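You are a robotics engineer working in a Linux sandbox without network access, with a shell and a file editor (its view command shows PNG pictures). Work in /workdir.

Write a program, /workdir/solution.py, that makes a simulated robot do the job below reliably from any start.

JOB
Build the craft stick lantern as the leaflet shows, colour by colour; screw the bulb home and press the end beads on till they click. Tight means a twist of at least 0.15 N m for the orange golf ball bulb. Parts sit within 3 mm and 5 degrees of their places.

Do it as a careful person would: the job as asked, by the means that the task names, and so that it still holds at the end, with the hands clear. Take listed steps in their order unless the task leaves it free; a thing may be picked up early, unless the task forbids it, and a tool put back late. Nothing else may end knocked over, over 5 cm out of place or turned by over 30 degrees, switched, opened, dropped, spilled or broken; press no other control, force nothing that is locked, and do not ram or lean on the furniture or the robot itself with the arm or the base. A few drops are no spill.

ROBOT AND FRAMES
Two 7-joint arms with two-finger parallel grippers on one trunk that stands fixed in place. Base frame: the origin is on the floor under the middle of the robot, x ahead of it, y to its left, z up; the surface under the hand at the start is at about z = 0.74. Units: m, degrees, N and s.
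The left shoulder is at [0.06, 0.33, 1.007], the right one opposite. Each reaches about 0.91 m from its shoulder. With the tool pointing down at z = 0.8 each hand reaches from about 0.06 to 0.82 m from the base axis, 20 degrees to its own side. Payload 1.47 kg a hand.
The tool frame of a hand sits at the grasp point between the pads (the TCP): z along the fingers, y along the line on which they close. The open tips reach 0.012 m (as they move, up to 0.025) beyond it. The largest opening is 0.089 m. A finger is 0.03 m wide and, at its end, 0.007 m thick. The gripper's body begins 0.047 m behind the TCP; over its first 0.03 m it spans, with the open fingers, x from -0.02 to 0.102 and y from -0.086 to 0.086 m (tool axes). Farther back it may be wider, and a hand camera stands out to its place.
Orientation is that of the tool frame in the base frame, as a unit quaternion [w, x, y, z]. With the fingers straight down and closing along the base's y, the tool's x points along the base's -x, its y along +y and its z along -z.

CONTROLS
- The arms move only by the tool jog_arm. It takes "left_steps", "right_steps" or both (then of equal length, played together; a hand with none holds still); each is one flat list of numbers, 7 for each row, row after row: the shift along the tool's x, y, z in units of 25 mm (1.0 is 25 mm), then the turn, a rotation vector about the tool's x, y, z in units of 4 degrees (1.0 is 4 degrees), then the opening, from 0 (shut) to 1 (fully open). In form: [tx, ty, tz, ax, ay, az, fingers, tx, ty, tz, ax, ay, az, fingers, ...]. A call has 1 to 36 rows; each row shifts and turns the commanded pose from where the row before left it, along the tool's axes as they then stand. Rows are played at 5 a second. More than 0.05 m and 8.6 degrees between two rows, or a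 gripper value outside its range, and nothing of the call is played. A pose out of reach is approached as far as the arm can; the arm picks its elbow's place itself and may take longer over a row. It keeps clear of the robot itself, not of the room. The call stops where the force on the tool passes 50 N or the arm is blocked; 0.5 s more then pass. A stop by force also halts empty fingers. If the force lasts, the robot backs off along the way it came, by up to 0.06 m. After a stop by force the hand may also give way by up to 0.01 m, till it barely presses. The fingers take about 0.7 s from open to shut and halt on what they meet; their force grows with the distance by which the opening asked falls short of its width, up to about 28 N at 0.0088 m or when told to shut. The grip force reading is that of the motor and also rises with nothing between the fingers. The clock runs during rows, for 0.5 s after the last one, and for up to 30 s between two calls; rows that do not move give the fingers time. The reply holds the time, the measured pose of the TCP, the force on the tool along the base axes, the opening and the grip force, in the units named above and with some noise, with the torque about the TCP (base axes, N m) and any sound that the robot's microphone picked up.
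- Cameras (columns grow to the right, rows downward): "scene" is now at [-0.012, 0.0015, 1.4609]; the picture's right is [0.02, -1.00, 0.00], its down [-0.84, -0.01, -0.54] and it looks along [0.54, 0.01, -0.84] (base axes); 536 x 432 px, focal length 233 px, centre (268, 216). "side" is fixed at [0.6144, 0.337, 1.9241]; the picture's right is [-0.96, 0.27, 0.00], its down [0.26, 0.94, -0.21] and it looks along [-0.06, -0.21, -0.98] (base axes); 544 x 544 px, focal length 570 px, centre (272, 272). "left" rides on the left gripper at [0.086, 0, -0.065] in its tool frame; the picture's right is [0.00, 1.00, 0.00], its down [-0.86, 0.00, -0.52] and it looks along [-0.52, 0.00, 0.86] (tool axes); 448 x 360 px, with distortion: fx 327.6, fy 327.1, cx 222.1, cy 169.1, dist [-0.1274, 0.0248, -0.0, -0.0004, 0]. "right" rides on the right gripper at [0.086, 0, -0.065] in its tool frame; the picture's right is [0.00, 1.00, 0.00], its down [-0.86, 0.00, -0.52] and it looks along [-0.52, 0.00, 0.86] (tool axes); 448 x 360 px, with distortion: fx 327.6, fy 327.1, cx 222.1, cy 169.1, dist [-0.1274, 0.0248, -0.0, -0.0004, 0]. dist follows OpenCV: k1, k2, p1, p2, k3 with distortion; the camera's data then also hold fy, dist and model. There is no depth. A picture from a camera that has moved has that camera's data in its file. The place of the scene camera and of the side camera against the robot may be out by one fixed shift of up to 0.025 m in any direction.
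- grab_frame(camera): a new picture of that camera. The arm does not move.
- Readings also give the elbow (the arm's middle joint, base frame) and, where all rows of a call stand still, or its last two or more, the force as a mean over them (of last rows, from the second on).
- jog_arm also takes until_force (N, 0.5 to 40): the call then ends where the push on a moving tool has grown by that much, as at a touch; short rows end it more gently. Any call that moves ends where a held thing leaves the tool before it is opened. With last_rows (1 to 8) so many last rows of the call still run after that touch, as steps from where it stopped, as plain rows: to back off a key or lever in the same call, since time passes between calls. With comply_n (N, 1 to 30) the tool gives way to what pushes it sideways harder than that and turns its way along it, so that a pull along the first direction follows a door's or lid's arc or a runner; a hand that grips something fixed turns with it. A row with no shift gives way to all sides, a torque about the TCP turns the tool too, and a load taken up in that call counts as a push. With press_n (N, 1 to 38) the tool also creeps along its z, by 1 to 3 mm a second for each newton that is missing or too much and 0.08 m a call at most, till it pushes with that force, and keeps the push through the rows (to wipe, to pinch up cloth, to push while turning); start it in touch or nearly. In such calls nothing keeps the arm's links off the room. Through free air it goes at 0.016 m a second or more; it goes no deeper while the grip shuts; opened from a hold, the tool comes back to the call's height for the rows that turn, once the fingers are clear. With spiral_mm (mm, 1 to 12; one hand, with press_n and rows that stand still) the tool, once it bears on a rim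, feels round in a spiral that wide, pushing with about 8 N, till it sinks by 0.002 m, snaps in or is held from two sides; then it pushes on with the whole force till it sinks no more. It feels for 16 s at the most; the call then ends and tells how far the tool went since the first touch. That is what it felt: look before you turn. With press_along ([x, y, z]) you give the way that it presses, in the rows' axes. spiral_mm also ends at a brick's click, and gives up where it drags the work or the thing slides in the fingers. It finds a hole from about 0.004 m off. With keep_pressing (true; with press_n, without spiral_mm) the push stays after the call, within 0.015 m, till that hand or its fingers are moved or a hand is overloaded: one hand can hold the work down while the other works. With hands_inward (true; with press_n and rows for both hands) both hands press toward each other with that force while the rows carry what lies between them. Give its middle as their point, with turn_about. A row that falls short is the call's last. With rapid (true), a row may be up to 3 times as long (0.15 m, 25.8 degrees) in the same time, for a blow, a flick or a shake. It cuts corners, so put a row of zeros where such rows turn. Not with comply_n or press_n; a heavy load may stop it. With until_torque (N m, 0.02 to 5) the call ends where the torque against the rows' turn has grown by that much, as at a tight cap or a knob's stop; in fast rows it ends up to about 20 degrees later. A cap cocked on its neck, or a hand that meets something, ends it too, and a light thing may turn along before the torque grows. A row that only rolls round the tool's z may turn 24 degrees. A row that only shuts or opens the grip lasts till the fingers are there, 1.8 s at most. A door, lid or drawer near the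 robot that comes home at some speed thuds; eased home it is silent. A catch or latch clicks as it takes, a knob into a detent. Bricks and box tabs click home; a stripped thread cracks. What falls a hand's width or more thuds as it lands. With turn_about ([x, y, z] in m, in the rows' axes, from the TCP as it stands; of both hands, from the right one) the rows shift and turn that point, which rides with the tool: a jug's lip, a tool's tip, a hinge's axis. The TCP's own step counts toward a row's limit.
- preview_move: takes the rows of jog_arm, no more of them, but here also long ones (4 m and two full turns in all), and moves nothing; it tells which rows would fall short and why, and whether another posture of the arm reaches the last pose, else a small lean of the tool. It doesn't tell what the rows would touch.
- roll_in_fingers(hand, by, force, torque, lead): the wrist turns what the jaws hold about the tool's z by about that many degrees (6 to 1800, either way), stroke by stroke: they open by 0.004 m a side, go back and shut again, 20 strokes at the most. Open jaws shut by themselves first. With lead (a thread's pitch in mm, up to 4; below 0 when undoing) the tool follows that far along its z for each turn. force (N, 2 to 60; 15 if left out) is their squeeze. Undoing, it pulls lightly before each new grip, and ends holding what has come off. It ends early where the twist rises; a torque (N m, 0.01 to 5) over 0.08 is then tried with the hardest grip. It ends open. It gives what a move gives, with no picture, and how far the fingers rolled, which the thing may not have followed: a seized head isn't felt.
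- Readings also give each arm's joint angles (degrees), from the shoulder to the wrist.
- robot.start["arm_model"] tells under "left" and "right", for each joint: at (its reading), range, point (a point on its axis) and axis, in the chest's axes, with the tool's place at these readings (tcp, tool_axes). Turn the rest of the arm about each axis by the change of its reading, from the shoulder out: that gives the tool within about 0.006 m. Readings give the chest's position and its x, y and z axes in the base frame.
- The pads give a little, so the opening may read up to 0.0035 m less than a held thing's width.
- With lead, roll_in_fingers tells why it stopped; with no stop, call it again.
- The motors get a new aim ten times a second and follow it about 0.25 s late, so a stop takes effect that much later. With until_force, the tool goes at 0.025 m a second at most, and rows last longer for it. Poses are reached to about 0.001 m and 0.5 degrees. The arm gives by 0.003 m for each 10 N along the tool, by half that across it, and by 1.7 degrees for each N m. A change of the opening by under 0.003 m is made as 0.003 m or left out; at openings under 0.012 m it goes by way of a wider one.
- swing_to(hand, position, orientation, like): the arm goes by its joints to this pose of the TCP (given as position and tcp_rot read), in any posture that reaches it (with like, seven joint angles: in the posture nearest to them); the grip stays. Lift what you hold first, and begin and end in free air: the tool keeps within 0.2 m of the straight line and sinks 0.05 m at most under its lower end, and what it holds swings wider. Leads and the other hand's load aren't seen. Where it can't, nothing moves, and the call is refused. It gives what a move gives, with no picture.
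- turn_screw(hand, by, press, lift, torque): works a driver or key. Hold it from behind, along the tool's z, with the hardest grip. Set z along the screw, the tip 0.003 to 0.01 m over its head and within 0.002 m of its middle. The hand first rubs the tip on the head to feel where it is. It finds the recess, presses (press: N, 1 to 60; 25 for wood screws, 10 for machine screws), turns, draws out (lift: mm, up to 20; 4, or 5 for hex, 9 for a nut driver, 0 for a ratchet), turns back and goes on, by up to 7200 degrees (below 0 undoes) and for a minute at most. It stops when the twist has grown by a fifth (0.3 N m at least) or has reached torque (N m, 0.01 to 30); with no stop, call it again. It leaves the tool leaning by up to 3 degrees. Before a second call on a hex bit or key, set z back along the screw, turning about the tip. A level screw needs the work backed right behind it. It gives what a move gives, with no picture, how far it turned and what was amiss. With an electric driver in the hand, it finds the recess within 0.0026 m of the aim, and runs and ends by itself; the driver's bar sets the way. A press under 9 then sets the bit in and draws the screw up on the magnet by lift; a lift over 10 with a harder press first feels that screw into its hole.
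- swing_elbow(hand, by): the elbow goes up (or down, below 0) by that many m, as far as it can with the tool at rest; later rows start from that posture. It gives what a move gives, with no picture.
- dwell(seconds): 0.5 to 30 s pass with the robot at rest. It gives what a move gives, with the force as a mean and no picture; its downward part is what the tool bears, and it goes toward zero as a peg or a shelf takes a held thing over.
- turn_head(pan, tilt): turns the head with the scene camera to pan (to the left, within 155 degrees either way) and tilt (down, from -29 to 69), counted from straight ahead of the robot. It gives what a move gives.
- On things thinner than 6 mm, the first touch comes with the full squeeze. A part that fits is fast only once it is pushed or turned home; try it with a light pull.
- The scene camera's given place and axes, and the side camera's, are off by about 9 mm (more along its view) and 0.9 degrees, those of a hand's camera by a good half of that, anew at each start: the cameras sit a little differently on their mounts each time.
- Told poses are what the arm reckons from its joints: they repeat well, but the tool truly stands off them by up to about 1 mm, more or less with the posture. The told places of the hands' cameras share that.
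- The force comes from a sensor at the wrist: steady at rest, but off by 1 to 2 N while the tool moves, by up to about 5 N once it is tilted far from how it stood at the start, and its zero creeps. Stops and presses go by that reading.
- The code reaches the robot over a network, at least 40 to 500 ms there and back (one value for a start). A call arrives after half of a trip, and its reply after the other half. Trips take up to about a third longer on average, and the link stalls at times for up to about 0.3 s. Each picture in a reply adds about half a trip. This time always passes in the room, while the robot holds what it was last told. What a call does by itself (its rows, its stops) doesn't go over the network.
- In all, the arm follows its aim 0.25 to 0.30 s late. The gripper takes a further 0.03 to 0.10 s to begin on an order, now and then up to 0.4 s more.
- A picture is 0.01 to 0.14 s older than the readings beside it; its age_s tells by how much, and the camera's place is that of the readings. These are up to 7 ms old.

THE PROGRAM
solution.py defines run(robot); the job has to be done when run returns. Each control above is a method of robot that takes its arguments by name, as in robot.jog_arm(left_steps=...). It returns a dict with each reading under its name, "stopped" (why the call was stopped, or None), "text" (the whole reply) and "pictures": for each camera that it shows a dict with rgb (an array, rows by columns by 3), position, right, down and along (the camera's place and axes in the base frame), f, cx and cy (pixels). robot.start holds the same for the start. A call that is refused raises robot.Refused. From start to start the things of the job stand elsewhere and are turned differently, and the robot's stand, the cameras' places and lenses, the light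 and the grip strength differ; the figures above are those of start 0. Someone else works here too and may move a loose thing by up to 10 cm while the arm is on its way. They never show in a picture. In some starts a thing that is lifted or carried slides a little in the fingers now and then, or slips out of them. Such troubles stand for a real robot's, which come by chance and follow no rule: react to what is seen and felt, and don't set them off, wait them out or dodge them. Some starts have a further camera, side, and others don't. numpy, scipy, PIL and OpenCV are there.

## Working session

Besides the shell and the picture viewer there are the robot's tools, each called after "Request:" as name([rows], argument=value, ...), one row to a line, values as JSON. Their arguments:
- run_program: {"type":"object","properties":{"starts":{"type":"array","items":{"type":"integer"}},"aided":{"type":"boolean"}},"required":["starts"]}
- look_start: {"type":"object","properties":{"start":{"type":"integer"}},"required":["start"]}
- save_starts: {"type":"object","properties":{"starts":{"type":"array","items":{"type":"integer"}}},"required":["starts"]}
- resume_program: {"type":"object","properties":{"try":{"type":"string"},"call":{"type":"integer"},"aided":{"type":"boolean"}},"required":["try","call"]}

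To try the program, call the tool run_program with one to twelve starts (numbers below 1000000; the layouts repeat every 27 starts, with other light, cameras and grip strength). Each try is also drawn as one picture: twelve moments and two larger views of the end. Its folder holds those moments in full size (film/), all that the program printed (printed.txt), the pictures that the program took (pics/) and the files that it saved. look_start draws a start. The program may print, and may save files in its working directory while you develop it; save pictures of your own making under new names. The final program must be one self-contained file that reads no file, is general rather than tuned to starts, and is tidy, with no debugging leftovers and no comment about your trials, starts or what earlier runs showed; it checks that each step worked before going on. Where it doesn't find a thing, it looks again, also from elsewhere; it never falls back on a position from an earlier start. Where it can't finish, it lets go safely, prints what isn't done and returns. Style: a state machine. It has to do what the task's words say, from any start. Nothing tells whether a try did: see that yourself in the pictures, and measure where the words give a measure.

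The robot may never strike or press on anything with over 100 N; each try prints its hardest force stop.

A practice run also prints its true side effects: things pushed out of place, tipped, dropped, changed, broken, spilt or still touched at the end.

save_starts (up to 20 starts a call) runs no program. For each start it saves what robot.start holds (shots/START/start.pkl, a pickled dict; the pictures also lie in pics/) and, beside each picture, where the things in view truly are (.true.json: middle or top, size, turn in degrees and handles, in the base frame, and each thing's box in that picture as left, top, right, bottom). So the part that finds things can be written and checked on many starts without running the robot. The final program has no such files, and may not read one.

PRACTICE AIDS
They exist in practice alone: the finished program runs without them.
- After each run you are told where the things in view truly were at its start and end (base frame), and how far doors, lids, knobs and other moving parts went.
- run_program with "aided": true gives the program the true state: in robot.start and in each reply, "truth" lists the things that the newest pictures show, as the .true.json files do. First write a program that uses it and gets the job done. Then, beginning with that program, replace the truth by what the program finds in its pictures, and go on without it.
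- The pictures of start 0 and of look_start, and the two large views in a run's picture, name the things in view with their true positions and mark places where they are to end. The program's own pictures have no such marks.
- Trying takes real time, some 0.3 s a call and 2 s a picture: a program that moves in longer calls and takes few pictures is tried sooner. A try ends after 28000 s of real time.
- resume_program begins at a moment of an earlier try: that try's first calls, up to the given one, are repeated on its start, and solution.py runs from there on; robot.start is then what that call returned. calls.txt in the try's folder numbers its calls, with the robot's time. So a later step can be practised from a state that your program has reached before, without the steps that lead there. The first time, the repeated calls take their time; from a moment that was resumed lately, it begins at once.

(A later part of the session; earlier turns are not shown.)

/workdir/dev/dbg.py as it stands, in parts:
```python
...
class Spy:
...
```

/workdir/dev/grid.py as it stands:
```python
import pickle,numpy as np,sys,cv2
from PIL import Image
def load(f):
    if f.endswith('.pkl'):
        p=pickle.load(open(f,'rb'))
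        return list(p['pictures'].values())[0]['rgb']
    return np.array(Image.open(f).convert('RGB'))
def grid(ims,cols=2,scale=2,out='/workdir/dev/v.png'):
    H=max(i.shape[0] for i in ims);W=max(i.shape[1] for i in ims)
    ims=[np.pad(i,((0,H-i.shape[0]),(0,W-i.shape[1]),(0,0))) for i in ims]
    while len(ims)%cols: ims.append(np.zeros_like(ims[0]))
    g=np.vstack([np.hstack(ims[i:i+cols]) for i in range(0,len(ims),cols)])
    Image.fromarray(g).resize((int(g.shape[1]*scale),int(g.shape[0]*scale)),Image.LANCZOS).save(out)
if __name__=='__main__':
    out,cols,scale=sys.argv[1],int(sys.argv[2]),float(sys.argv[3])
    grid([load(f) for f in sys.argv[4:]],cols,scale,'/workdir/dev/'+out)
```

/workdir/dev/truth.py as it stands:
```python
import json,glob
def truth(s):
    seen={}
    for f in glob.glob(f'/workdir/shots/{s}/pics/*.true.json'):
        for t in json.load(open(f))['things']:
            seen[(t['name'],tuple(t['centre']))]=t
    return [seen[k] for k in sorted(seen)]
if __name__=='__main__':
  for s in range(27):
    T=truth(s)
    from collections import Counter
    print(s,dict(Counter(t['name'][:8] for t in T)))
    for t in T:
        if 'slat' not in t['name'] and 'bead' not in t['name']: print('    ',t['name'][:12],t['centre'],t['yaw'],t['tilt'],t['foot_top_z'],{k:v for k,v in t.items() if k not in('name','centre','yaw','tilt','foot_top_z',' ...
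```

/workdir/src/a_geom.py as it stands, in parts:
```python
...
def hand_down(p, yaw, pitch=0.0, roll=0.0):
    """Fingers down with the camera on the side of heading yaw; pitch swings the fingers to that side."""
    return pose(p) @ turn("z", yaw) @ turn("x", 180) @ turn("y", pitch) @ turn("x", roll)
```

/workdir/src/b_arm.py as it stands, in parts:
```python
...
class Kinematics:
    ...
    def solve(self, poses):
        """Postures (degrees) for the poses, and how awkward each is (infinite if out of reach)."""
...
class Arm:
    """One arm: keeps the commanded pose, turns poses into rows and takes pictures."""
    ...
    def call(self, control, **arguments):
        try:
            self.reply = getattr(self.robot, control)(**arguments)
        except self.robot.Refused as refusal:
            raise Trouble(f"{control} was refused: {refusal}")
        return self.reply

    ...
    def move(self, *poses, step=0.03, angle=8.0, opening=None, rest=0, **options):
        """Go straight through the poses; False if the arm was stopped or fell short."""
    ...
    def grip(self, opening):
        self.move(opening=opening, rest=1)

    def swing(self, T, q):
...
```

```bash
cd /workdir && cat src/c_models.py src/d_vision.py
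```

```text
# ---------------------------------------------------------------- shapes of the kit and of the hand

PITCH = 0.060          # half the distance between two posts
LAYER = 0.015          # height of a slat with its feet
PLATE_TOP = 0.025
SOCKET_TOP = 0.080
POST_TOP = 0.145
GLOBE = 0.0515         # from the bulb's tip to the middle of its globe
CORNERS = np.array([(1, 1), (-1, 1), (-1, -1), (1, -1)]) * PITCH


class Piece:
    """A convex piece of a model, given by its corner points. weight is the say its outline has in a fit."""

    def __init__(self, points, colour="black", weight=1.0):
        self.points, self.colour, self.weight = np.array(points, float), colour, weight
        self.middle = (self.points.min(0) + self.points.max(0)) / 2

    def placed(self, T, weight=None):
        return Piece(apply(T, self.points), self.colour, self.weight if weight is None else weight)


def lathe(profile, x=0.0, y=0.0, n=28):
    """Points of a round body from its (radius, height) pairs."""
    a = np.linspace(0, 2 * np.pi, n, endpoint=False)
    return np.vstack([np.column_stack([x + r * np.cos(a), y + r * np.sin(a), np.full(n, z)]) for r, z in profile])


def stick(low, high, half=0.074, width=0.018):
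    ring = [(width / 2, low), (width / 2, high)]
    return np.vstack([lathe(ring, x=end * (half - width / 2)) for end in (-1, 1)])


def corners(box):
    (x0, x1), (y0, y1), (z0, z1) = box
    return [(x, y, z) for x in (x0, x1) for y in (y0, y1) for z in (z0, z1)]


def foot_pieces(x, y, top):
    return [Piece(lathe([(0.008, 0), (0.008, 0.013)], x, y), "foot", 0.2),
            Piece(lathe([(0.0035, top + 0.0001)], x, y), "hole", 2.0),
            Piece(lathe([(0.0035, -0.0001)], x, y), "hole", 0.5)]


def slat_model(colour):
    return [Piece(stick(0.013, LAYER), colour)] + foot_pieces(-PITCH, 0, LAYER) + foot_pieces(PITCH, 0, LAYER)


def frame_model():
    pieces = [Piece(stick(0.044, 0.050, 0.075), "cream")]
    for side in (-PITCH, PITCH):
        pieces += [Piece(apply(shift(x=side) @ turn("z", 90), stick(0.013, 0.015)), "cream"),
                   Piece(apply(shift(y=side), stick(0.015, 0.017)), "cream"),
                   Piece(lathe([(0.006, 0.015), (0.006, 0.044)], side), "foot", 0.3)]
    return pieces + [piece for x, y in CORNERS for piece in foot_pieces(x, y, 0.017)]


def bulb_model():
    a = np.radians(np.arange(-24, 91, 9.5))
    globe = list(zip(0.0225 * np.cos(a), GLOBE + 0.0225 * np.sin(a)))
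    return [Piece(lathe([(0.005, 0), (0.010, 0.004)]), "black", 0.1),
            Piece(lathe([(0.013, 0.004), (0.013, 0.024)]), "metal", 0.5),
            Piece(lathe([(0.0128, 0.024)] + globe, n=40), "orange")]


def bead_model():
    profile = [(0.0075, 0), (0.0095, 0.003), (0.0095, 0.012), (0.0085, 0.0148), (0.006, 0.017), (0.002, 0.018)]
    return [Piece(lathe(profile), "blue"), Piece(lathe([(0.004, -0.0001)]), "hole", 0.0)]


def base_model(stacked=(0, 0, 0, 0)):
    """The base; of each post only what stands out of the parts stacked on it."""
    square = (-0.08, 0.08), (-0.08, 0.08)
    pieces = [Piece(corners((*square, (0, PLATE_TOP))), "rim", 0.1),
              Piece(corners((*square, (PLATE_TOP, PLATE_TOP))), "brown", 0.3),
              Piece(lathe([(0.029, PLATE_TOP), (0.029, 0.044), (0.025, 0.051)]), "china", 0.3),
              Piece(lathe([(0.020, 0.051), (0.020, SOCKET_TOP)]), "white", 0.5),
              Piece(lathe([(0.0148, SOCKET_TOP + 0.0001)]), "hole", 0.5)]
    for (x, y), height in zip(CORNERS, stacked):
        shaft = [(0.0025, PLATE_TOP + height), (0.0025, POST_TOP - 0.002), (0.0013, POST_TOP)]
        pieces.append(Piece(lathe(shaft, x, y, 16), "post", 2.0))
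    return pieces


def tip_reach(gap):
    """How far the fingertips stand beyond the TCP; they swing on links."""
    return 0.012 + 0.055 * (np.sqrt(1 - ((gap / 2 - 0.009) / 0.055) ** 2) - 0.7644)


def finger_boxes(gap):
    g, tip = gap / 2, tip_reach(gap)
    half = [((-0.015, 0.015), (g, g + 0.007), (tip - 0.010, tip)),
            ((-0.016, 0.016), (g, g + 0.012), (tip - 0.045, tip - 0.010)),
            ((-0.012, 0.012), (g, g + 0.026), (tip - 0.062, tip - 0.045))]
    return half + [(x, (-y[1], -y[0]), z) for x, y, z in half]


# ---------------------------------------------------------------- pictures

MOUNT = pose((0.086, 0, -0.065), np.array([[0, 1, 0], [-0.8563, 0, -0.5165], [-0.5165, 0, 0.8563]]).T)


class Shot:
    """A picture of a hand camera, with its geometry."""

    def __init__(self, picture, tcp, gap, mount_error):
        axes = np.column_stack([picture["right"], picture["down"], picture["along"]])
        self.tool = pose(tcp, Rotation.from_matrix(axes @ MOUNT[:3, :3].T).as_matrix())
        self.camera = self.tool @ MOUNT @ mount_error
        self.focal = np.array([picture["f"], picture.get("fy", picture["f"])])
        self.centre = np.array([picture["cx"], picture["cy"]])
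        self.dist = np.array(picture.get("dist", np.zeros(5)), float)
        self.rgb = picture["rgb"].astype(np.float32)
        self.size = self.rgb.shape[:2]
        self.smooth = cv2.GaussianBlur(self.rgb, (0, 0), 0.6)
        self.hidden = self.cover([Piece(corners(box)) for box in finger_boxes(gap)], self.tool, grow=9)
        self.colours = colour_maps(self.smooth, ~self.hidden)

    @property
    def eye(self):
        return self.camera[:3, 3]

    def rays(self, points, camera=None):
        """Points as undistorted picture coordinates, and their depths."""
        local = apply(inv(self.camera if camera is None else camera), points)
        return local[..., :2] / np.maximum(local[..., 2:], 0.01), local[..., 2]

    def distort(self, xy):
        k1, k2, p1, p2, k3 = self.dist
        x, y = xy[..., 0], xy[..., 1]
        r2 = np.minimum(x * x + y * y, 1.5)
        scale = 1 + r2 * (k1 + r2 * (k2 + r2 * k3))
        tangential = np.stack([2 * p1 * x * y + p2 * (r2 + 2 * x * x), p1 * (r2 + 2 * y * y) + 2 * p2 * x * y], -1)
        return (xy * scale[..., None] + tangential) * self.focal + self.centre

    def project(self, points, camera=None):
        return self.distort(self.rays(points, camera)[0])

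    def direction(self, pixels):
        pixels = np.asarray(pixels, float)
        xy = (pixels - self.centre) / self.focal
        for _ in range(12):
            xy = xy + (pixels - self.distort(xy)) / self.focal
        return unit(np.concatenate([xy, np.ones_like(xy[..., :1])], -1) @ self.camera[:3, :3].T)

    def on_level(self, pixels, z):
        d = self.direction(pixels)
        return self.eye + d * ((z - self.eye[2]) / np.minimum(d[..., 2], -0.05))[..., None]

    def inside(self, pixels, margin=0):
        return np.all((pixels >= margin) & (pixels <= np.array(self.size[::-1]) - 1 - margin), -1)

    def cover(self, pieces, T, grow=1):
        """The pixels that a model at T covers."""
        mask = (self.draw(pieces, T)[0] >= 0).astype(np.uint8)
        return cv2.dilate(mask, cv2.getStructuringElement(cv2.MORPH_ELLIPSE, (grow, grow))) > 0

    def draw(self, pieces, T):
        """Paints the pieces far to near: the picture of their ranks, and each one's outline in its model."""
        eye = apply(inv(T), self.eye)
        order = sorted(pieces, key=lambda piece: -abs(eye[2] - piece.middle[2]) - 0.002 * norm(eye - piece.middle))
        ranks, outlines = np.full(self.size, -1, np.int16), []
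        for rank, piece in enumerate(order):
            xy, depth = self.rays(apply(T, piece.points))
            if depth.min() < 0.012 or np.abs(xy).min(0).max() > 3:
                outlines.append((piece, None, None))
                continue
            hull = cv2.convexHull((xy * 1000).astype(np.float32), returnPoints=False)[:, 0]
            hull = np.append(hull, hull[0])
            run = np.append(0, np.cumsum(norm(np.diff(xy[hull], axis=0)) + 1e-9)) * self.focal[0]
            count = int(np.clip(run[-1] / 3, 12, 400))
            at = (np.arange(count) + 0.5) * run[-1] / count
            points = np.column_stack([np.interp(at, run, piece.points[hull, k]) for k in range(3)])
            pixels = self.project(apply(T, points))
            cv2.fillPoly(ranks, [np.round(np.clip(pixels, -2000, 2000) * 16).astype(np.int32)], rank, shift=4)
            outlines.append((piece, points, pixels))
        return ranks, outlines

    def edges(self, pieces, T):
        """The visible outline of a model at T: model points, outward normals in the picture, and pieces."""
        ranks, outlines = self.draw(pieces, T)
        names = np.array([piece.colour for piece, _, _ in outlines] + [""])
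        found = []
        for rank, (piece, points, pixels) in enumerate(outlines):
            if points is None or piece.weight == 0:
                continue
            tangent = unit(np.roll(pixels, -1, 0) - np.roll(pixels, 1, 0))
            normal = np.column_stack([tangent[:, 1], -tangent[:, 0]])
            keep = self.inside(pixels, 5)
            points, pixels, normal = points[keep], pixels[keep], normal[keep]
            within, beyond = (ranks[tuple(np.round(pixels + d * normal).astype(int).T[::-1])] for d in (-1.5, 2.0))
            keep = (within <= rank) & (beyond < rank) & (names[beyond] != piece.colour)
            keep &= ~self.hidden[tuple(np.round(pixels).astype(int).T[::-1])]
            found.append((points[keep], normal[keep], np.full(keep.sum(), piece)))
        if not found:
            return np.zeros((0, 3)), np.zeros((0, 2)), np.zeros(0, object)
        return tuple(np.concatenate(column) for column in zip(*found))


def sample(image, pixels):
    pixels = pixels.astype(np.float32)
    return cv2.remap(image, pixels[..., 0], pixels[..., 1], cv2.INTER_LINEAR, borderMode=cv2.BORDER_REPLICATE)


def ramp(value, low, high):
    return np.clip((value - low) / (high - low), 0, 1)


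def colour_maps(rgb, visible):
    """How much each pixel looks like each of the kit's colours, from 0 to 1."""
    top = rgb.max(2)
    grey = visible & (top - rgb.min(2) < 0.2 * top) & (top > 50) & (top < 240)
    cast = np.median(rgb[grey], 0) if grey.mean() > 0.05 else np.ones(3)
    balanced = rgb * np.clip(cast.mean() / cast * (0.97, 1.0, 1.02), 0.88, 1.12).astype(np.float32)
    hue, strength, value = cv2.split(cv2.cvtColor(balanced / 255, cv2.COLOR_RGB2HSV))

    def near(centre, width, edge):
        return ramp(np.abs(wrap(hue - centre)), width + edge, width)

    lit = ramp(value, 0.06, 0.14)
    return {
        "red": near(0, 8, 5) * ramp(strength, 0.35, 0.5) * lit,
        "green": near(125, 30, 20) * ramp(strength, 0.25, 0.4) * lit,
        "yellow": near(51, 7, 4) * ramp(strength, 0.52, 0.66) * ramp(value, 0.15, 0.3),
        "blue": near(220, 15, 12) * ramp(strength, 0.35, 0.55) * ramp(value, 0.04, 0.1),
        "orange": near(28, 7, 5) * ramp(strength, 0.6, 0.74) * ramp(value, 0.4, 0.55),
        "brown": near(20, 8, 6) * ramp(strength, 0.25, 0.38) * ramp(value, 0.8, 0.65) * lit,
        "cream": near(38, 14, 12) * ramp(strength, 0.04, 0.09) * ramp(strength, 0.36, 0.28) * ramp(value, 0.3, 0.45),
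    }


VIVID = ("red", "green", "yellow", "blue", "orange")


def edge_strength(shot, pixels, normals, pieces, offsets):
    """How much the picture looks like each outline point at the offsets along its normal."""
    line = pixels[:, None] + normals[:, None] * offsets[:, None]
    out, along = normals[:, None], normals[:, None, ::-1] * (1, -1)
    step = sum(sample(shot.smooth, line + 0.8 * out + k * along) - sample(shot.smooth, line - 0.8 * out + k * along)
               for k in (-0.8, 0.8))
    contrast = norm(step) / 2
    belief = contrast / (contrast + 25) * ramp(contrast, 3, 8)
    names = np.array([piece.colour for piece in pieces])
    for name in set(names) & set(VIVID):
        rows = names == name
        within, beyond = (sample(shot.colours[name], line[rows] + d * out[rows]) for d in (-2.0, 3.0))
        belief[rows] *= (0.1 + 0.9 * within) * (1 - 0.7 * beyond)
    rows = names == "hole"
    belief[rows] *= np.where(step[rows].sum(2) > 0, 1, 0.2)
    return contrast, belief


class Fit:
    """A model's pose fitted to its outline in one or more pictures."""

    def __init__(self, shots, pieces, T, slack, reaches=(7, 5, 3, 2.5, 2)):
        """slack: how far T may be off, along (m) and about (degrees) its own axes."""
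        self.pose, self.support, self.score, self.seen = T, 0.0, 0.0, 0
        prior = 1 / np.concatenate([slack[:3], np.radians(slack[3:])])
        change = np.zeros(6)
        for reach in reaches:
            matches = [self.match(shot, pieces, reach) for shot in shots]
            self.seen = sum(len(match[1]) for match in matches)
            if self.seen < 10:
                return

            def residuals(v):
                return np.concatenate([np.sum((shot.project(apply(T @ twist(v), points)) - target) * normals, 1)
                                       for shot, points, normals, target, _, _ in matches])

            belief = np.concatenate([match[4] for match in matches])
            self.pieces = np.concatenate([match[5] for match in matches])
            trust = belief * [piece.weight for piece in self.pieces]
            r = residuals(change)
            J = np.column_stack([residuals(change + d) - r for d in np.eye(6) * 1e-5]) / 1e-5
            step = np.zeros(6)
            for scale in (reach, reach / 2, reach / 3.5):
                w = trust / (1 + ((r + J @ step) / scale) ** 2) ** 2
                H = J.T @ (J * w[:, None]) + np.diag(prior ** 2)
                step = -np.linalg.solve(H, J.T @ (w * r) + prior ** 2 * change)
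            change = change + step
            self.pose, self.misses = T @ twist(change), r + J @ step
        self.good = (np.abs(self.misses) < 1.2) & (belief > 0.12)
        self.support = float(self.good.mean())
        self.score = float(np.sum(belief / (1 + (self.misses / 0.7) ** 2)) / (self.seen + 10))

    def match(self, shot, pieces, reach):
        points, normals, owners = shot.edges(pieces, self.pose)
        if not len(points):
            return shot, points, normals, normals, np.zeros(0), owners
        pixels = shot.project(apply(self.pose, points))
        offsets = np.arange(-reach - 0.5, reach + 0.6, 0.5)
        contrast, belief = edge_strength(shot, pixels, normals, owners, offsets)
        before, at, after = contrast[:, :-2], contrast[:, 1:-1], contrast[:, 2:]
        belief = belief[:, 1:-1] * (at >= before) * (at > after)
        best = (np.arange(len(points)), np.argmax(belief * np.exp(-0.5 * (offsets[1:-1] / reach) ** 2), 1))
        fine = 0.25 * (after - before)[best] / np.maximum(2 * at - before - after, 1e-3)[best]
        target = pixels + normals * (offsets[1:-1][best[1]] + np.clip(fine, -0.3, 0.3))[:, None]
        return shot, points, normals, target, belief[best], owners

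    def share(self, colour):
        """How much of the visible outline of that colour was found."""
        rows = np.array([piece.colour == colour for piece in self.pieces], bool) if self.seen >= 10 else []
        return float(self.good[rows].mean()) if np.any(rows) else 0.0
```

```bash
cd /workdir && cat src/e_find.py dev/lib.py dev/dbg.py dev/exp1.py
```

```text
# ---------------------------------------------------------------- finding things in a picture

TABLE = 0.74           # rough height of the table; the pictures refine it
CELL = 0.002


class Plan:
    """A colour of a picture redrawn as a plan of the level z."""

    def __init__(self, shot, image, z):
        h, w = shot.size
        rim = shot.on_level([(0, 0), (w / 2, 0), (w, 0), (0, h), (w / 2, h), (w, h)], z)[:, :2]
        self.low = np.maximum(rim.min(0), shot.eye[:2] - 0.45)
        high = np.maximum(np.minimum(rim.max(0), shot.eye[:2] + 0.45), self.low + 0.05)
        x, y = np.meshgrid(np.arange(self.low[0], high[0], CELL), np.arange(self.low[1], high[1], CELL))
        self.points = np.stack([x, y, np.full_like(x, z)], -1)
        pixels = shot.project(self.points)
        self.seen = (shot.inside(pixels) & (sample(shot.hidden.astype(np.float32), pixels) < 0.5)).astype(np.float32)
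        self.value = sample(image.astype(np.float32), pixels) * self.seen

    def matches(self, distance, radius, yaws, least, count, seen=0.6, apart_by=0.012):
        """Where a shape stands out from its surroundings: (point, yaw); distance(x, y) is below 0 within it."""
        n = int(radius / CELL) + 5
        x, y = np.meshgrid(*[np.arange(-n, n + 1) * CELL] * 2)
        best, best_yaw = np.zeros_like(self.value), np.zeros_like(self.value)
        for yaw in yaws if self.value.sum() > 10 else ():
            c, s = np.cos(np.radians(yaw)), np.sin(np.radians(yaw))
            d = distance(c * x + s * y, c * y - s * x)
            body, band = ((k / k.sum()).astype(np.float32) for k in (d < -0.001, (d > 0.002) & (d < 0.009)))
            cover, both = (cv2.filter2D(image, -1, kernel, borderType=cv2.BORDER_CONSTANT)
                           for image, kernel in ((self.seen, body), (self.value, body - band)))
            score = np.where(cover > seen, both / np.sqrt(np.maximum(cover, seen)), 0)
            best_yaw[score > best] = yaw
            best = np.maximum(best, score)
        peaks = np.argwhere((best > least) & (best == ndimage.maximum_filter(best, 2 * int(apart_by / CELL) + 1)))
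        peaks = sorted(map(tuple, peaks), key=lambda cell: -best[cell])[:count]
        return [(self.points[cell], float(best_yaw[cell])) for cell in peaks]


def stick_distance(x, y):
    return np.hypot(np.maximum(np.abs(x) - 0.065, 0), y) - 0.009


def best_fit(shots, pieces, guesses, slack):
    return max((Fit(shots, pieces, T, slack) for T in guesses), key=lambda fit: fit.score)


def find_slats(shot, colour, table):
    """Fits of the slats of a colour, whether on their feet, on their backs or on edge."""
    model, found = slat_model(colour), []
    plan = Plan(shot, shot.colours[colour], table + 0.018)
    for point, yaw in plan.matches(stick_distance, 0.075, range(0, 180, 5), 0.25, 8, seen=0.7):
        ray = shot.project(point)
        upright = pose(shot.on_level(ray, table + 0.019)) @ turn("z", yaw) @ shift(z=-LAYER)
        fit = Fit([shot], model, upright, (0.006, 0.006, 0.005, 1, 4, 4))
        if fit.share("hole") < 0.55 or fit.share(colour) < 0.85:
            middle = pose(shot.on_level(ray, table + 0.006)) @ turn("z", yaw)
            others = [middle @ turn("x", roll) @ shift(z=-0.014) for roll in (180, 95, -95)]
            fit = max(fit, best_fit([shot], model, others, (0.006, 0.006, 0.005, 1, 4, 4)), key=lambda f: f.score)
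        if fit.share(colour) > 0.6 and fit.support > 0.6 and fit.seen > 50:
            found.append(fit)
    return distinct(found, 0.012)


def distinct(fits, spacing):
    kept = []
    for fit in sorted(fits, key=lambda fit: -fit.score):
        if all(apart(fit.pose, other.pose)[0] > spacing for other in kept):
            kept.append(fit)
    return kept


def find_frame(shot, table):
    def distance(x, y):
        return np.minimum(stick_distance(x, np.abs(y) - PITCH), stick_distance(y, np.abs(x) - PITCH))

    plan, found = Plan(shot, shot.colours["cream"], table + 0.021), []
    for point, yaw in plan.matches(distance, 0.1, range(0, 90, 4), 0.25, 2, seen=0.7):
        guesses = [pose(point - UP * 0.016) @ turn("z", yaw + quarter) for quarter in (0, 90)]
        found.append(best_fit([shot], frame_model(), guesses, (0.006, 0.006, 0.005, 3, 3, 4)))
    return distinct([fit for fit in found if fit.support > 0.5 and fit.share("hole") > 0.4], 1.0)


def round_blobs(shot, colour, radius, z):
    """Pixels in the middle of patches of a colour that are about as wide as a ball of that radius at height z."""
    mask = ndimage.binary_fill_holes(shot.colours[colour] > 0.5)
    depth = cv2.GaussianBlur(cv2.distanceTransform(np.pad(mask, 1).astype(np.uint8), cv2.DIST_L2, 5), (0, 0), 1)
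    labels, count = ndimage.label(mask)
    for row, column in ndimage.maximum_position(depth[1:-1, 1:-1], labels, range(1, count + 1)):
        distance = shot.rays(shot.on_level((column, row), z))[1]
        size = (depth[row + 1, column + 1] + 0.8) * distance / shot.focal[0]
        area = np.sum(labels == labels[row, column]) * (distance / shot.focal[0]) ** 2
        if 0.65 * radius < size < 1.4 * radius and area < 8 * radius ** 2 and not shot.hidden[row, column]:
            yield np.array([column, row], float)


def find_bulb(shot, table):
    found = []
    for pixel in round_blobs(shot, "orange", 0.0225, table + 0.04):
        guesses = [pose(shot.on_level(pixel, table + 0.008 + GLOBE) - UP * GLOBE)]
        lying = pose(shot.on_level(pixel, table + 0.027))
        guesses += [lying @ turn("z", yaw) @ turn("y", 78) @ shift(z=-GLOBE) for yaw in range(0, 360, 24)]
        found.append(best_fit([shot], bulb_model(), guesses, (0.005, 0.005, 0.005, 7, 7, 1)))
    return distinct([fit for fit in found if fit.share("orange") > 0.6], 1.0)


def find_beads(shot, table):
    found = []
    for pixel in round_blobs(shot, "blue", 0.0095, table + 0.014):
        guess = pose(shot.on_level(pixel, table + 0.014) - UP * 0.009)
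        found.append(Fit([shot], bead_model(), guess, (0.005, 0.005, 0.004, 1, 1, 1)))
    return [fit for fit in found if fit.support > 0.4]


def find_base(shot, table):
    """The bare base, by its brown plate."""
    def distance(x, y):
        return np.maximum(np.abs(x), np.abs(y)) - 0.08

    plan = Plan(shot, shot.colours["brown"], table + PLATE_TOP)
    found = [Fit([shot], base_model(), pose(point - UP * PLATE_TOP) @ turn("z", yaw), (0.008, 0.008, 0.005, 1, 1, 4),
                 (10, 7, 5, 3, 2.5, 2))
             for point, yaw in plan.matches(distance, 0.115, range(0, 90, 4), 0.3, 2, seen=0.65)]
    return distinct([fit for fit in found if fit.support > 0.55], 1.0)


def calibrate(sightings):
    """How the camera sits on its mount, from (shot, slat pose) pairs; with the slats' number and the misfit."""
    ends = np.array([(-PITCH, 0, LAYER), (PITCH, 0, LAYER)])
    slats, seen = [], []
    for shot, T in sightings:
        holes = apply(T, ends)
        pixels = shot.project(holes)
        if T[2, 2] < 0.9 or not shot.inside(pixels, 8).all() or sample(shot.hidden * 1.0, pixels[None]).any():
            continue
        same = [k for k, slat in enumerate(slats) if norm((slat - holes).mean(0)[:2]) < 0.02]
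        if not same:
            slats.append(holes)
        k = same[0] if same else len(slats) - 1
        seen.append((shot, k, pixels if np.dot(slats[k][1] - slats[k][0], T[:3, 0]) > 0 else pixels[::-1]))
    if len(seen) - len(slats) < 4:
        return None

    def residuals(x):
        points = np.array(slats) + x[6:].reshape(-1, 2, 3)
        error = MOUNT @ twist(x[:6])
        misses = [(shot.project(points[k], shot.tool @ error) - pixels).ravel() for shot, k, pixels in seen]
        lengths = (norm(points[:, 0] - points[:, 1]) - 2 * PITCH) / 0.0005
        return np.concatenate(misses + [lengths, x[:3] / 0.04, x[3:6] / 0.06, x[6:] / 0.2])

    start = least_squares(residuals, np.zeros(6 + 6 * len(slats)), x_scale=1e-3, loss="soft_l1").x
    result = least_squares(residuals, start, x_scale=1e-3, loss="cauchy", f_scale=0.3)
    return twist(result.x[:6]) if np.median(np.abs(result.fun[:4 * len(seen)])) < 0.5 else None
import glob,pickle,sys,json
sys.path.insert(0,'/workdir/dev')
for f in sorted(glob.glob('/workdir/src/*.py')): exec(compile(open(f).read(),f,'exec'))
np.set_printoptions(precision=4,suppress=True,linewidth=170)
from grid import grid
from truth import truth
def loadlog(run): return {e['name']:e for e in pickle.load(open(f'/workdir/runs/{run}/log.pkl','rb'))}
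def loadpic(run,name):
    from PIL import Image
    p=json.load(open(f'/workdir/runs/{run}/pics/{name}.json')); p['rgb']=np.array(Image.open(f'/workdir/runs/{run}/pics/{name}.png').convert('RGB')); return p
def overlay(sh,items,scale=3,box=None):
    im=cv2.resize(sh.rgb.astype(np.uint8),None,fx=scale,fy=scale,interpolation=cv2.INTER_CUBIC)
    m=cv2.resize(sh.hidden.astype(np.uint8),None,fx=scale,fy=scale,interpolation=0)
    im[(m-cv2.erode(m,np.ones((3,3))))>0]=(255,0,255)
    allp=[]
    for pieces,T in items:
        P,n,o=sh.edges(pieces,T)
        if not len(P): continue
        uv=sh.project(apply(T,P)); allp.append(uv)
        for u in uv: cv2.circle(im,tuple(np.round(((u+0.5)*scale-0.5)*16).astype(int)),12,(0,255,255),-1,cv2.LINE_AA,4)
    if box and allp:
        a=np.vstack(allp);c=((a.min(0)+a.max(0))/2*scale).astype(int); im=np.pad(im,((box,box),(box,box),(0,0))); im=im[c[1]:c[1]+2*box,c[0]:c[0]+2*box]
    return im
def report(f):
    names=np.array([p.colour for p in f.pieces])
    return ' '.join(f"{c}:{(names==c).sum()}/{f.good[names==c].mean():.2f}/{-np.median(f.misses[(names==c)&f.good]) if (f.good&(names==c)).any() else 0:+.2f}" for c in sorted(set(names)))
def fmt(T): return f"{(T[:3,3]*1000).round(1)} ypr {Rotation.from_matrix(T[:3,:3]).as_euler('ZYX',degrees=True).round(2)}"


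import pickle, time
class Spy:
    def __init__(s, robot):
        s._r = robot; s.start = robot.start; s.Refused = robot.Refused; s.n = 0; s.log = open('trace.txt', 'w'); s.truth = robot.start.get('truth')
    def __getattr__(s, name):
        f = getattr(s._r, name)
        def g(**kw):
            s.n += 1
            try: r = f(**kw)
            except s._r.Refused as e:
                print(s.n, name, 'REFUSED', e, file=s.log, flush=True); raise
            h = kw.get('hand') or ('left' if 'left_steps' in kw else 'right' if 'right_steps' in kw else None)
            opts = {k: (len(v) // 7 if k.endswith('steps') else v) for k, v in kw.items() if k not in ('like', 'position', 'orientation', 'hand')}
            line = f'{s.n} {name} {opts}'
            if h and 'time_s' in r:
                line += f" t={r['time_s']} {h[0]} p{r[h+'_position']} q{r[h+'_tcp_rot']} F{r[h+'_contact_force']} T{r[h+'_wrist_torque']} g {r[h+'_finger_gap']} {r[h+'_grip_force']} J{r[h+'_joint angles']}"
            if r.get('stopped'): line += ' STOP ' + str(r['stopped'])
            extra = [l for l in r['text'].split('\n') if not l.startswith(('time_s', 'left_', 'right_', 'chest', 'head', 'taken', 'left joints', 'right joints'))]
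            if extra: line += ' | ' + ' | '.join(extra)
            print(line, file=s.log, flush=True)
            if 'truth' in r: s.truth = r['truth']
            return r
        return g
np.set_printoptions(precision=4, suppress=True, linewidth=170)
MOUNT = pose((0.086, 0, -0.065), np.array([[0,1,0],[-0.8563,0,-0.5165],[-0.5165,0,0.8563]]).T)
def view_pose(target, dist, yaw, pitch):
    T = hand_down((0,0,0), yaw, pitch)
    T[:3,3] = np.array(target) - apply(T @ MOUNT, [0,0,dist])
    return T
def run(robot):
    robot = Spy(robot)
    arms = {h: Arm(robot, h) for h in ('left','right')}
    log = []
    def goto(a, T):
        q, c = a.kin.solve([T]); print(a.name, T[:3,3], q[0].round(), c)
        if not np.isfinite(c[0]): return False
        a.swing(T, q[0]); return True
    def snap(a, name):
        a.move(rest=1)
        r = robot.grab_frame(camera=a.name)
        log.append(dict(name=name, hand=a.name, pic=r['pictures'][a.name], tool=a.tool, aim=a.aim, truth=r.get('truth'), q=a.read('joint angles')))
    for a in arms.values():
        T=a.aim.copy(); T[2,3]=max(T[2,3],1.06); a.move(T)
        goto(a, hand_down((0.40, 0.42*a.side, 1.08), 90*a.side, 0))
    robot.turn_head(pan=0, tilt=48)
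    log.append(dict(name='scene', pic=robot.grab_frame(camera='scene')['pictures']['scene']))
    for h, y in (('right', -0.28), ('left', 0.30)):
        a = arms[h]; s = a.side
        for i, (t, d, yaw, pitch) in enumerate([((0.6,y,0.75),0.42,0,31), ((0.72,y+0.1*s,0.75),0.36,0,40), ((0.62,y,0.75),0.30,90,0), ((0.62,y,0.75),0.30,-90,0),
                    ((0.62,y,0.75),0.30,90,35), ((0.62,y,0.75),0.30,-90,35), ((0.62,y,0.75),0.28,0,10), ((0.62,y,0.75),0.30,0,55),
                    ((0.52,0.0,0.8),0.36,-40*s,25), ((0.80,0.05,0.76),0.38,-25*s,45)]):
            if goto(a, view_pose(t, d, yaw, pitch)): snap(a, f'{h}{i}')
        goto(a, hand_down((0.40, 0.42*a.side, 1.08), 90*a.side, 0))
    pickle.dump(log, open('log.pkl','wb'))
```

View /workdir/start0/pics/000_scene.png

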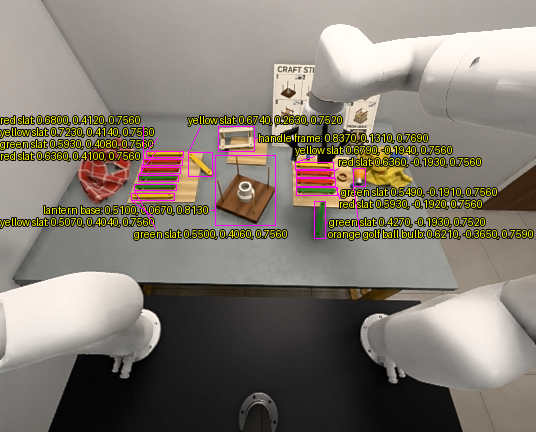

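```bash
cd /workdir && cat dev/truth.py dev/grid.py && ls shots/1 shots/1/pics runs && python3 - <<'E'
import sys; sys.path.insert(0,'dev')
from truth import truth
for s in (1,3):
    t=truth(s)
    print(s)
    for x in (t if isinstance(t,list) else t.values()): print('  ',x)
E
```

```text
import json,glob
def truth(s):
    seen={}
    for f in glob.glob(f'/workdir/shots/{s}/pics/*.true.json'):
        for t in json.load(open(f))['things']:
            seen[(t['name'],tuple(t['centre']))]=t
    return [seen[k] for k in sorted(seen)]
if __name__=='__main__':
  for s in range(27):
    T=truth(s)
    from collections import Counter
    print(s,dict(Counter(t['name'][:8] for t in T)))
    for t in T:
        if 'slat' not in t['name'] and 'bead' not in t['name']: print('    ',t['name'][:12],t['centre'],t['yaw'],t['tilt'],t['foot_top_z'],{k:v for k,v in t.items() if k not in('name','centre','yaw','tilt','foot_top_z','size','box')} or '')
import pickle,numpy as np,sys,cv2
from PIL import Image
def load(f):
    if f.endswith('.pkl'):
        p=pickle.load(open(f,'rb'))
        return list(p['pictures'].values())[0]['rgb']
    return np.array(Image.open(f).convert('RGB'))
def grid(ims,cols=2,scale=2,out='/workdir/dev/v.png'):
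    H=max(i.shape[0] for i in ims);W=max(i.shape[1] for i in ims)
    ims=[np.pad(i,((0,H-i.shape[0]),(0,W-i.shape[1]),(0,0))) for i in ims]
    while len(ims)%cols: ims.append(np.zeros_like(ims[0]))
    g=np.vstack([np.hstack(ims[i:i+cols]) for i in range(0,len(ims),cols)])
    Image.fromarray(g).resize((int(g.shape[1]*scale),int(g.shape[0]*scale)),Image.LANCZOS).save(out)
if __name__=='__main__':
    out,cols,scale=sys.argv[1],int(sys.argv[2]),float(sys.argv[3])
    grid([load(f) for f in sys.argv[4:]],cols,scale,'/workdir/dev/'+out)
runs:
002_start1
004_start0
005_start0
006_start19
007_start12
007_start5

shots/1:
pics
start.pkl

shots/1/pics:
000_left.json
000_left.png
000_left.true.json
000_right.json
000_right.png
000_right.true.json
000_scene.json
000_scene.png
000_scene.true.json
000_side.json
000_side.png
000_side.true.json
1
   {'name': 'blue end bead', 'centre': [0.734, -0.15, 0.757], 'size': [0.019, 0.019, 0.018], 'yaw': 87.0, 'tilt': 0, 'foot_top_z': [0.748, 0.766]}
   {'name': 'green slat', 'centre': [0.482, -0.245, 0.752], 'size': [0.148, 0.018, 0.015], 'yaw': 130.0, 'tilt': 4, 'foot_top_z': [0.74, 0.765], 'box': [-26, 111, -9, 139]}
   {'name': 'green slat', 'centre': [0.549, 0.345, 0.756], 'size': [0.148, 0.018, 0.015], 'yaw': -84.0, 'tilt': 0, 'foot_top_z': [0.748, 0.763], 'box': [312, 175, 413, 197]}
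   {'name': 'green slat', 'centre': [0.555, -0.222, 0.756], 'size': [0.148, 0.018, 0.015], 'yaw': -87.0, 'tilt': 0, 'foot_top_z': [0.748, 0.763], 'box': [-27, 178, 33, 197]}
   {'name': 'green slat', 'centre': [0.592, 0.35, 0.756], 'size': [0.148, 0.018, 0.015], 'yaw': -84.0, 'tilt': 0, 'foot_top_z': [0.748, 0.763], 'box': [311, 198, 407, 220]}
   {'name': 'handle frame', 'centre': [0.772, 0.049, 0.773], 'size': [0.148, 0.15, 0.05], 'yaw': -96.0, 'tilt': 0, 'foot_top_z': [0.748, 0.798], 'box': [130, 254, 217, 330]}
   {'name': 'lantern base', 'centre': [0.499, 0.003, 0.813], 'size': [0.16, 0.16, 0.145], 'yaw': 136.0, 'tilt': 0, 'foot_top_z': [0.74, 0.885], 'box': [19, 71, 206, 272]}
   {'name': 'orange golf ball bulb', 'centre': [0.636, -0.327, 0.785], 'size': [0.045, 0.045, 0.074], 'yaw': 93.0, 'tilt': 0, 'foot_top_z': [0.748, 0.822]}
   {'name': 'red slat', 'centre': [0.599, -0.219, 0.756], 'size': [0.148, 0.018, 0.015], 'yaw': -87.0, 'tilt': 0, 'foot_top_z': [0.748, 0.763], 'box': [-26, 200, 42, 219]}
   {'name': 'red slat', 'centre': [0.635, 0.355, 0.756], 'size': [0.148, 0.018, 0.015], 'yaw': -84.0, 'tilt': 0, 'foot_top_z': [0.748, 0.763], 'box': [310, 219, 402, 241]}
   {'name': 'red slat', 'centre': [0.642, -0.217, 0.756], 'size': [0.148, 0.018, 0.015], 'yaw': -87.0, 'tilt': 0, 'foot_top_z': [0.748, 0.763], 'box': [-26, 220, 51, 239]}
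   {'name': 'red slat', 'centre': [0.678, 0.36, 0.756], 'size': [0.148, 0.018, 0.015], 'yaw': -84.0, 'tilt': 0, 'foot_top_z': [0.748, 0.763], 'box': [310, 238, 397, 259]}
   {'name': 'yellow slat', 'centre': [0.506, 0.34, 0.756], 'size': [0.148, 0.018, 0.015], 'yaw': -84.0, 'tilt': 0, 'foot_top_z': [0.748, 0.763], 'box': [313, 148, 418, 173]}
   {'name': 'yellow slat', 'centre': [0.627, 0.233, 0.756], 'size': [0.148, 0.018, 0.015], 'yaw': 6.0, 'tilt': 0, 'foot_top_z': [0.748, 0.763], 'box': [274, 188, 289, 263]}
   {'name': 'yellow slat', 'centre': [0.685, -0.215, 0.756], 'size': [0.148, 0.018, 0.015], 'yaw': -87.0, 'tilt': 0, 'foot_top_z': [0.748, 0.763], 'box': [-18, 242, 36, 256]}
   {'name': 'yellow slat', 'centre': [0.744, 0.287, 0.756], 'size': [0.148, 0.018, 0.015], 'yaw': -83.0, 'tilt': 0, 'foot_top_z': [0.748, 0.763], 'box': [263, 266, 348, 286]}
3
   {'name': 'blue end bead', 'centre': [0.728, -0.285, 0.757], 'size': [0.019, 0.019, 0.018], 'yaw': 90.0, 'tilt': 0, 'foot_top_z': [0.748, 0.766]}
   {'name': 'green slat', 'centre': [0.369, -0.323, 0.748], 'size': [0.148, 0.018, 0.015], 'yaw': 47.0, 'tilt': 0, 'foot_top_z': [0.74, 0.755]}
   {'name': 'green slat', 'centre': [0.508, -0.331, 0.756], 'size': [0.148, 0.018, 0.015], 'yaw': 89.0, 'tilt': 0, 'foot_top_z': [0.748, 0.763]}
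   {'name': 'green slat', 'centre': [0.557, 0.273, 0.756], 'size': [0.148, 0.018, 0.015], 'yaw': -88.0, 'tilt': 0, 'foot_top_z': [0.748, 0.763], 'box': [196, 138, 338, 163]}
   {'name': 'green slat', 'centre': [0.6, 0.275, 0.756], 'size': [0.148, 0.018, 0.015], 'yaw': -88.0, 'tilt': 0, 'foot_top_z': [0.748, 0.763], 'box': [199, 172, 333, 196]}
   {'name': 'handle frame', 'centre': [0.833, -0.026, 0.769], 'size': [0.148, 0.15, 0.05], 'yaw': 172.0, 'tilt': 3, 'foot_top_z': [0.739, 0.799], 'box': [3, 271, 113, 338]}
   {'name': 'lantern base', 'centre': [0.55, -0.041, 0.813], 'size': [0.16, 0.16, 0.145], 'yaw': -176.0, 'tilt': 0, 'foot_top_z': [0.74, 0.885], 'box': [-24, 64, 76, 282]}
   {'name': 'orange golf ball bulb', 'centre': [0.63, -0.45, 0.785], 'size': [0.045, 0.045, 0.074], 'yaw': 90.0, 'tilt': 0, 'foot_top_z': [0.748, 0.822]}
   {'name': 'red slat', 'centre': [0.599, -0.34, 0.756], 'size': [0.148, 0.018, 0.015], 'yaw': -90.0, 'tilt': 0, 'foot_top_z': [0.748, 0.763]}
   {'name': 'red slat', 'centre': [0.642, -0.34, 0.756], 'size': [0.148, 0.018, 0.015], 'yaw': -90.0, 'tilt': 0, 'foot_top_z': [0.748, 0.763]}
   {'name': 'red slat', 'centre': [0.643, 0.276, 0.756], 'size': [0.148, 0.018, 0.015], 'yaw': -88.0, 'tilt': 0, 'foot_top_z': [0.748, 0.763], 'box': [202, 201, 328, 225]}
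   {'name': 'red slat', 'centre': [0.686, 0.277, 0.756], 'size': [0.148, 0.018, 0.015], 'yaw': -88.0, 'tilt': 0, 'foot_top_z': [0.748, 0.763], 'box': [204, 228, 323, 251]}
   {'name': 'yellow slat', 'centre': [0.491, 0.2, 0.752], 'size': [0.148, 0.018, 0.015], 'yaw': -98.0, 'tilt': 4, 'foot_top_z': [0.74, 0.765], 'box': [116, 69, 272, 112]}
   {'name': 'yellow slat', 'centre': [0.626, 0.155, 0.756], 'size': [0.148, 0.018, 0.015], 'yaw': 2.0, 'tilt': 0, 'foot_top_z': [0.748, 0.763], 'box': [144, 148, 177, 253]}
   {'name': 'yellow slat', 'centre': [0.685, -0.34, 0.756], 'size': [0.148, 0.018, 0.015], 'yaw': -90.0, 'tilt': 0, 'foot_top_z': [0.748, 0.763]}
   {'name': 'yellow slat', 'centre': [0.73, 0.279, 0.756], 'size': [0.148, 0.018, 0.015], 'yaw': -88.0, 'tilt': 0, 'foot_top_z': [0.748, 0.763], 'box': [206, 252, 318, 273]}
```

```bash
cd /workdir && ls runs/005_start0 runs/005_start0/pics | head -60; cat runs/007_start5/trace.txt | head -20 | cut -c1-400
```

```text
runs/005_start0:
base0.pkl
base1.pkl
base2.pkl
bead0.pkl
bulb0.pkl
bulb1.pkl
calls.txt
film
film.png
frame0.pkl
frame1.pkl
leaf0.pkl
leaf1.pkl
pics
printed.txt
slat0.pkl
slat1.pkl
slat2.pkl
solution.py

runs/005_start0/pics:
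000_left.json
000_left.png
000_right.json
000_right.png
000_scene.json
000_scene.png
000_side.json
000_side.png
002_right.json
002_right.png
004_right.json
004_right.png
007_right.json
007_right.png
011_right.json
011_right.png
013_right.json
013_right.png
015_right.json
015_right.png
020_right.json
020_right.png
023_right.json
023_right.png
025_right.json
025_right.png
029_right.json
029_right.png
031_right.json
031_right.png
036_right.json
036_right.png
039_right.json
039_right.png
1 jog_arm {'left_steps': 1} t=0.8 l p[0.3978, 0.236, 1.0595] q[0.0, 0.0, 1.0, 0.0] F[0.0, -0.1, -0.1] T[0.02, 0.01, -0.01] g 0.0888 0.1 J[36.1, -26.3, -16.3, 125.8, -7.2, 79.7, -157.3]
2 swing_to {} t=6.2 l p[0.4002, 0.4201, 1.0798] q[0.001, 0.706, 0.708, -0.001] F[-0.1, -0.2, 0.0] T[0.03, -0.02, -0.01] g 0.0888 0.1 J[-16.8, -24.5, 1.4, 122.1, 0.8, 82.4, 74.5]
3 jog_arm {'right_steps': 2} t=7.2 r p[0.4652, -0.6491, 1.0597] q[0.0, 0.0, 1.0, 0.001] F[0.1, 0.2, -0.2] T[-0.03, 0.02, -0.01] g 0.0888 0.2 J[-35.1, 7.3, -3.4, 93.0, 0.5, 79.8, 141.4]
4 swing_to {} t=9.3 r p[0.3993, -0.4199, 1.0798] q[0.0, 0.709, -0.705, 0.002] F[-0.2, 0.6, 0.1] T[-0.11, -0.03, 0.0] g 0.0888 0.0 J[-15.6, -24.9, 0.6, 122.6, 0.1, 82.1, 74.8]
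5 turn_head {'pan': 0, 'tilt': 48}
6 grab_frame {'camera': 'scene'}
7 swing_to {} t=12.5 r p[0.5605, -0.2801, 1.0703] q[-0.001, 0.964, 0.001, 0.266] F[-0.6, 0.5, -0.2] T[-0.06, -0.09, -0.03] g 0.0888 0.1 J[4.8, -16.8, 1.7, 129.2, -4.4, 37.1, 9.2]
8 jog_arm {'right_steps': 1} t=13.3 r p[0.5604, -0.2802, 1.0704] q[-0.001, 0.964, 0.0, 0.266] F[-0.6, 0.4, -0.2] T[-0.05, -0.11, -0.03] g 0.0888 0.0 J[4.8, -16.8, 1.7, 129.2, -4.4, 37.0, 9.3]
9 grab_frame {'camera': 'right'}
10 swing_to {} t=14.8 r p[0.6404, -0.38, 1.0006] q[-0.001, 0.94, -0.001, 0.34] F[-0.8, 0.3, -0.4] T[-0.03, -0.15, -0.02] g 0.0888 0.1 J[5.2, 0.1, -9.5, 129.0, 14.4, 11.5, -17.3]
11 jog_arm {'right_steps': 1} t=15.6 r p[0.6405, -0.3798, 1.0006] q[0.0, 0.94, -0.001, 0.341] F[-1.1, 0.3, -0.3] T[-0.04, -0.14, -0.03] g 0.0888 0.0 J[5.2, 0.1, -9.5, 129.1, 14.2, 11.3, -17.1]
12 grab_frame {'camera': 'right'}
13 swing_to {} t=17.6 r p[0.62, -0.211, 0.9415] q[-0.001, 0.706, 0.708, 0.001] F[-0.2, 0.1, -0.4] T[-0.02, -0.04, 0.0] g 0.0888 0.2 J[12.6, 20.8, -0.8, 94.1, 0.4, 65.1, -78.4]
14 jog_arm {'right_steps': 1} t=18.4 r p[0.62, -0.2111, 0.9416] q[-0.001, 0.707, 0.707, 0.001] F[-0.3, 0.2, -0.3] T[-0.03, -0.05, 0.0] g 0.0888 0.1 J[12.6, 20.8, -0.8, 94.2, 0.5, 65.0, -78.3]
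15 grab_frame {'camera': 'right'}
16 swing_to {} t=22.6 r p[0.6205, -0.3496, 0.9422] q[0.001, -0.706, 0.708, 0.001] F[-0.3, 0.4, -0.3] T[-0.06, -0.04, 0.0] g 0.0888 0.1 J[0.5, 18.5, -2.9, 97.4, 1.1, 64.1, 87.4]
17 jog_arm {'right_steps': 1} t=23.4 r p[0.6206, -0.3494, 0.9421] q[0.001, -0.707, 0.707, 0.001] F[-0.4, 0.4, -0.3] T[-0.06, -0.05, 0.0] g 0.0888 0.0 J[0.5, 18.5, -2.9, 97.4, 1.1, 64.1, 87.3]
18 grab_frame {'camera': 'right'}
19 swing_to {} t=28.2 r p[0.6202, -0.3335, 0.9468] q[-0.211, 0.675, 0.674, 0.213] F[-0.7, 0.2, -0.2] T[-0.02, -0.1, -0.07] g 0.0888 0.1 J[-17.8, 23.6, 5.4, 93.6, 33.2, 74.3, -115.1]
20 jog_arm {'right_steps': 1} t=29.0 r p[0.6202, -0.3334, 0.9466] q[-0.212, 0.675, 0.674, 0.212] F[-0.6, 0.2, -0.3] T[-0.02, -0.09, -0.06] g 0.0888 0.1 J[-17.8, 23.6, 5.4, 93.6, 33.2, 74.3, -115.0]
```

```bash
cd /workdir && cat > dev/exp2.py <<'E'
def run(robot):
    robot = Spy(robot)
    arms = {h: Arm(robot, h) for h in ('left','right')}
    def goto(a, T):
        q, c = a.kin.solve([T])
        a.swing(T, q[0])
    def snap(a):
        robot.grab_frame(camera=a.name)
    for a in arms.values():
        T=a.aim.copy(); T[2,3]=max(T[2,3],1.06); a.move(T)
        goto(a, hand_down((0.40, 0.42*a.side, 1.08), 90*a.side, 0))
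    a = arms['right']
    goto(a, hand_down((0.636,-0.327,0.92), 0))
    a.move(hand_down((0.636,-0.327,0.7995), 0), opening=0.065, rest=1)
    snap(a)
    a.grip(0.040)
    a.move(hand_down((0.636,-0.327,0.97), 0), hand_down((0.499,0.003,0.97), 0), hand_down((0.499,0.003,0.885), 0), rest=1)
    snap(a)
    a.move(hand_down((0.499,0.003,0.84), 0), step=0.004, until_force=4)
    snap(a)
    for i in range(3):
        r = a.call('roll_in_fingers', hand='right', by=1080, lead=3.6, torque=0.2)
        print(r['text'][-400:], r['stopped'])
        snap(a)
        if r['stopped']: break
    a.aim = a.tool
    a.move(opening=0.07, rest=2)
    a.move(hand_down((0.499,0.003,0.98), 0), rest=1)
    snap(a)
E
cat src/a_geom.py src/b_arm.py dev/dbg.py dev/exp2.py > solution.py
```

```text
(no output)
```

Request:
run_program(starts=[1], aided=true)

```text
start 1: the program ran to its end; ended at 88 s after 17 calls; force stops 0; side effects: none; picture: runs/008_start1/film.png
truly, at the start (base frame, m): lantern base middle [0.499, 0.003, 0.813], turned 136.0 degrees; green slat middle [0.592, 0.35, 0.756], turned -84.0 degrees; green slat middle [0.482, -0.245, 0.752], turned 130.0 degrees; yellow slat middle [0.506, 0.34, 0.756], turned -84.0 degrees; yellow slat middle [0.744, 0.287, 0.756], turned -83.0 degrees; red slat middle [0.642, -0.217, 0.756], turned -87.0 degrees; red slat middle [0.635, 0.355, 0.756], turned -84.0 degrees; green slat middle [0.555, -0.222, 0.756], turned -87.0 degrees; green slat middle [0.549, 0.345, 0.756], turned -84.0 degrees; yellow slat middle [0.627, 0.233, 0.756], turned 6.0 degrees; yellow slat middle [0.685, -0.215, 0.756], turned -87.0 degrees; red slat middle [0.678, 0.36, 0.756], turned -84.0 degrees; red slat middle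 [0.599, -0.219, 0.756], turned -87.0 degrees; handle frame middle [0.772, 0.049, 0.773], turned -96.0 degrees; orange golf ball bulb middle [0.636, -0.327, 0.785], turned 93.0 degrees; blue end bead middle [0.734, -0.15, 0.757], turned 87.0 degrees
truly, at the end (base frame, m): lantern base middle [0.499, 0.003, 0.813], turned 135.0 degrees; green slat middle [0.592, 0.35, 0.756], turned -84.0 degrees; green slat middle [0.482, -0.245, 0.752], turned 130.0 degrees; yellow slat middle [0.506, 0.34, 0.756], turned -84.0 degrees; yellow slat middle [0.744, 0.287, 0.756], turned -83.0 degrees; red slat middle [0.642, -0.217, 0.756], turned -87.0 degrees; red slat middle [0.635, 0.355, 0.756], turned -84.0 degrees; green slat middle [0.555, -0.222, 0.756], turned -87.0 degrees; green slat middle [0.549, 0.345, 0.756], turned -84.0 degrees; yellow slat middle [0.627, 0.233, 0.756], turned 6.0 degrees; yellow slat middle [0.685, -0.215, 0.756], turned -87.0 degrees; red slat middle [0.678, 0.36, 0.756], turned -84.0 degrees; red slat middle [0.599, -0.219, 0.756], turned -87.0 degrees; handle frame middle [0.772, 0.049, 0.773], turned -96.0 degrees; orange golf ball bulb middle [0.499, 0.003, 0.833], turned 102.0 degrees; blue end bead middle [0.734, -0.15, 0.757], turned 87.0 degrees
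torque: [0.0, 0.02, -0.01]
right_finger_gap: 0.0644
right_grip_force: 0.1
right_joint angles: [19.1, 24.8, 20.3, 105.9, -11.0, 51.9, -16.9]
right_elbow: [0.212, -0.2581, 1.252]
chest position: [0.0, -0.0001, 1.007]
chest axes: [[1.0, 0.0, 0.0], [0.0, 1.0, 0.0], [0.0, 0.0, 1.0]]
head pan, tilt: [5.5, 51.9]
fingers rolled: 712.0
strokes: 7
stopped: the twist at the wrist rose to the torque asked for the twist at the wrist rose to the torque asked for
```

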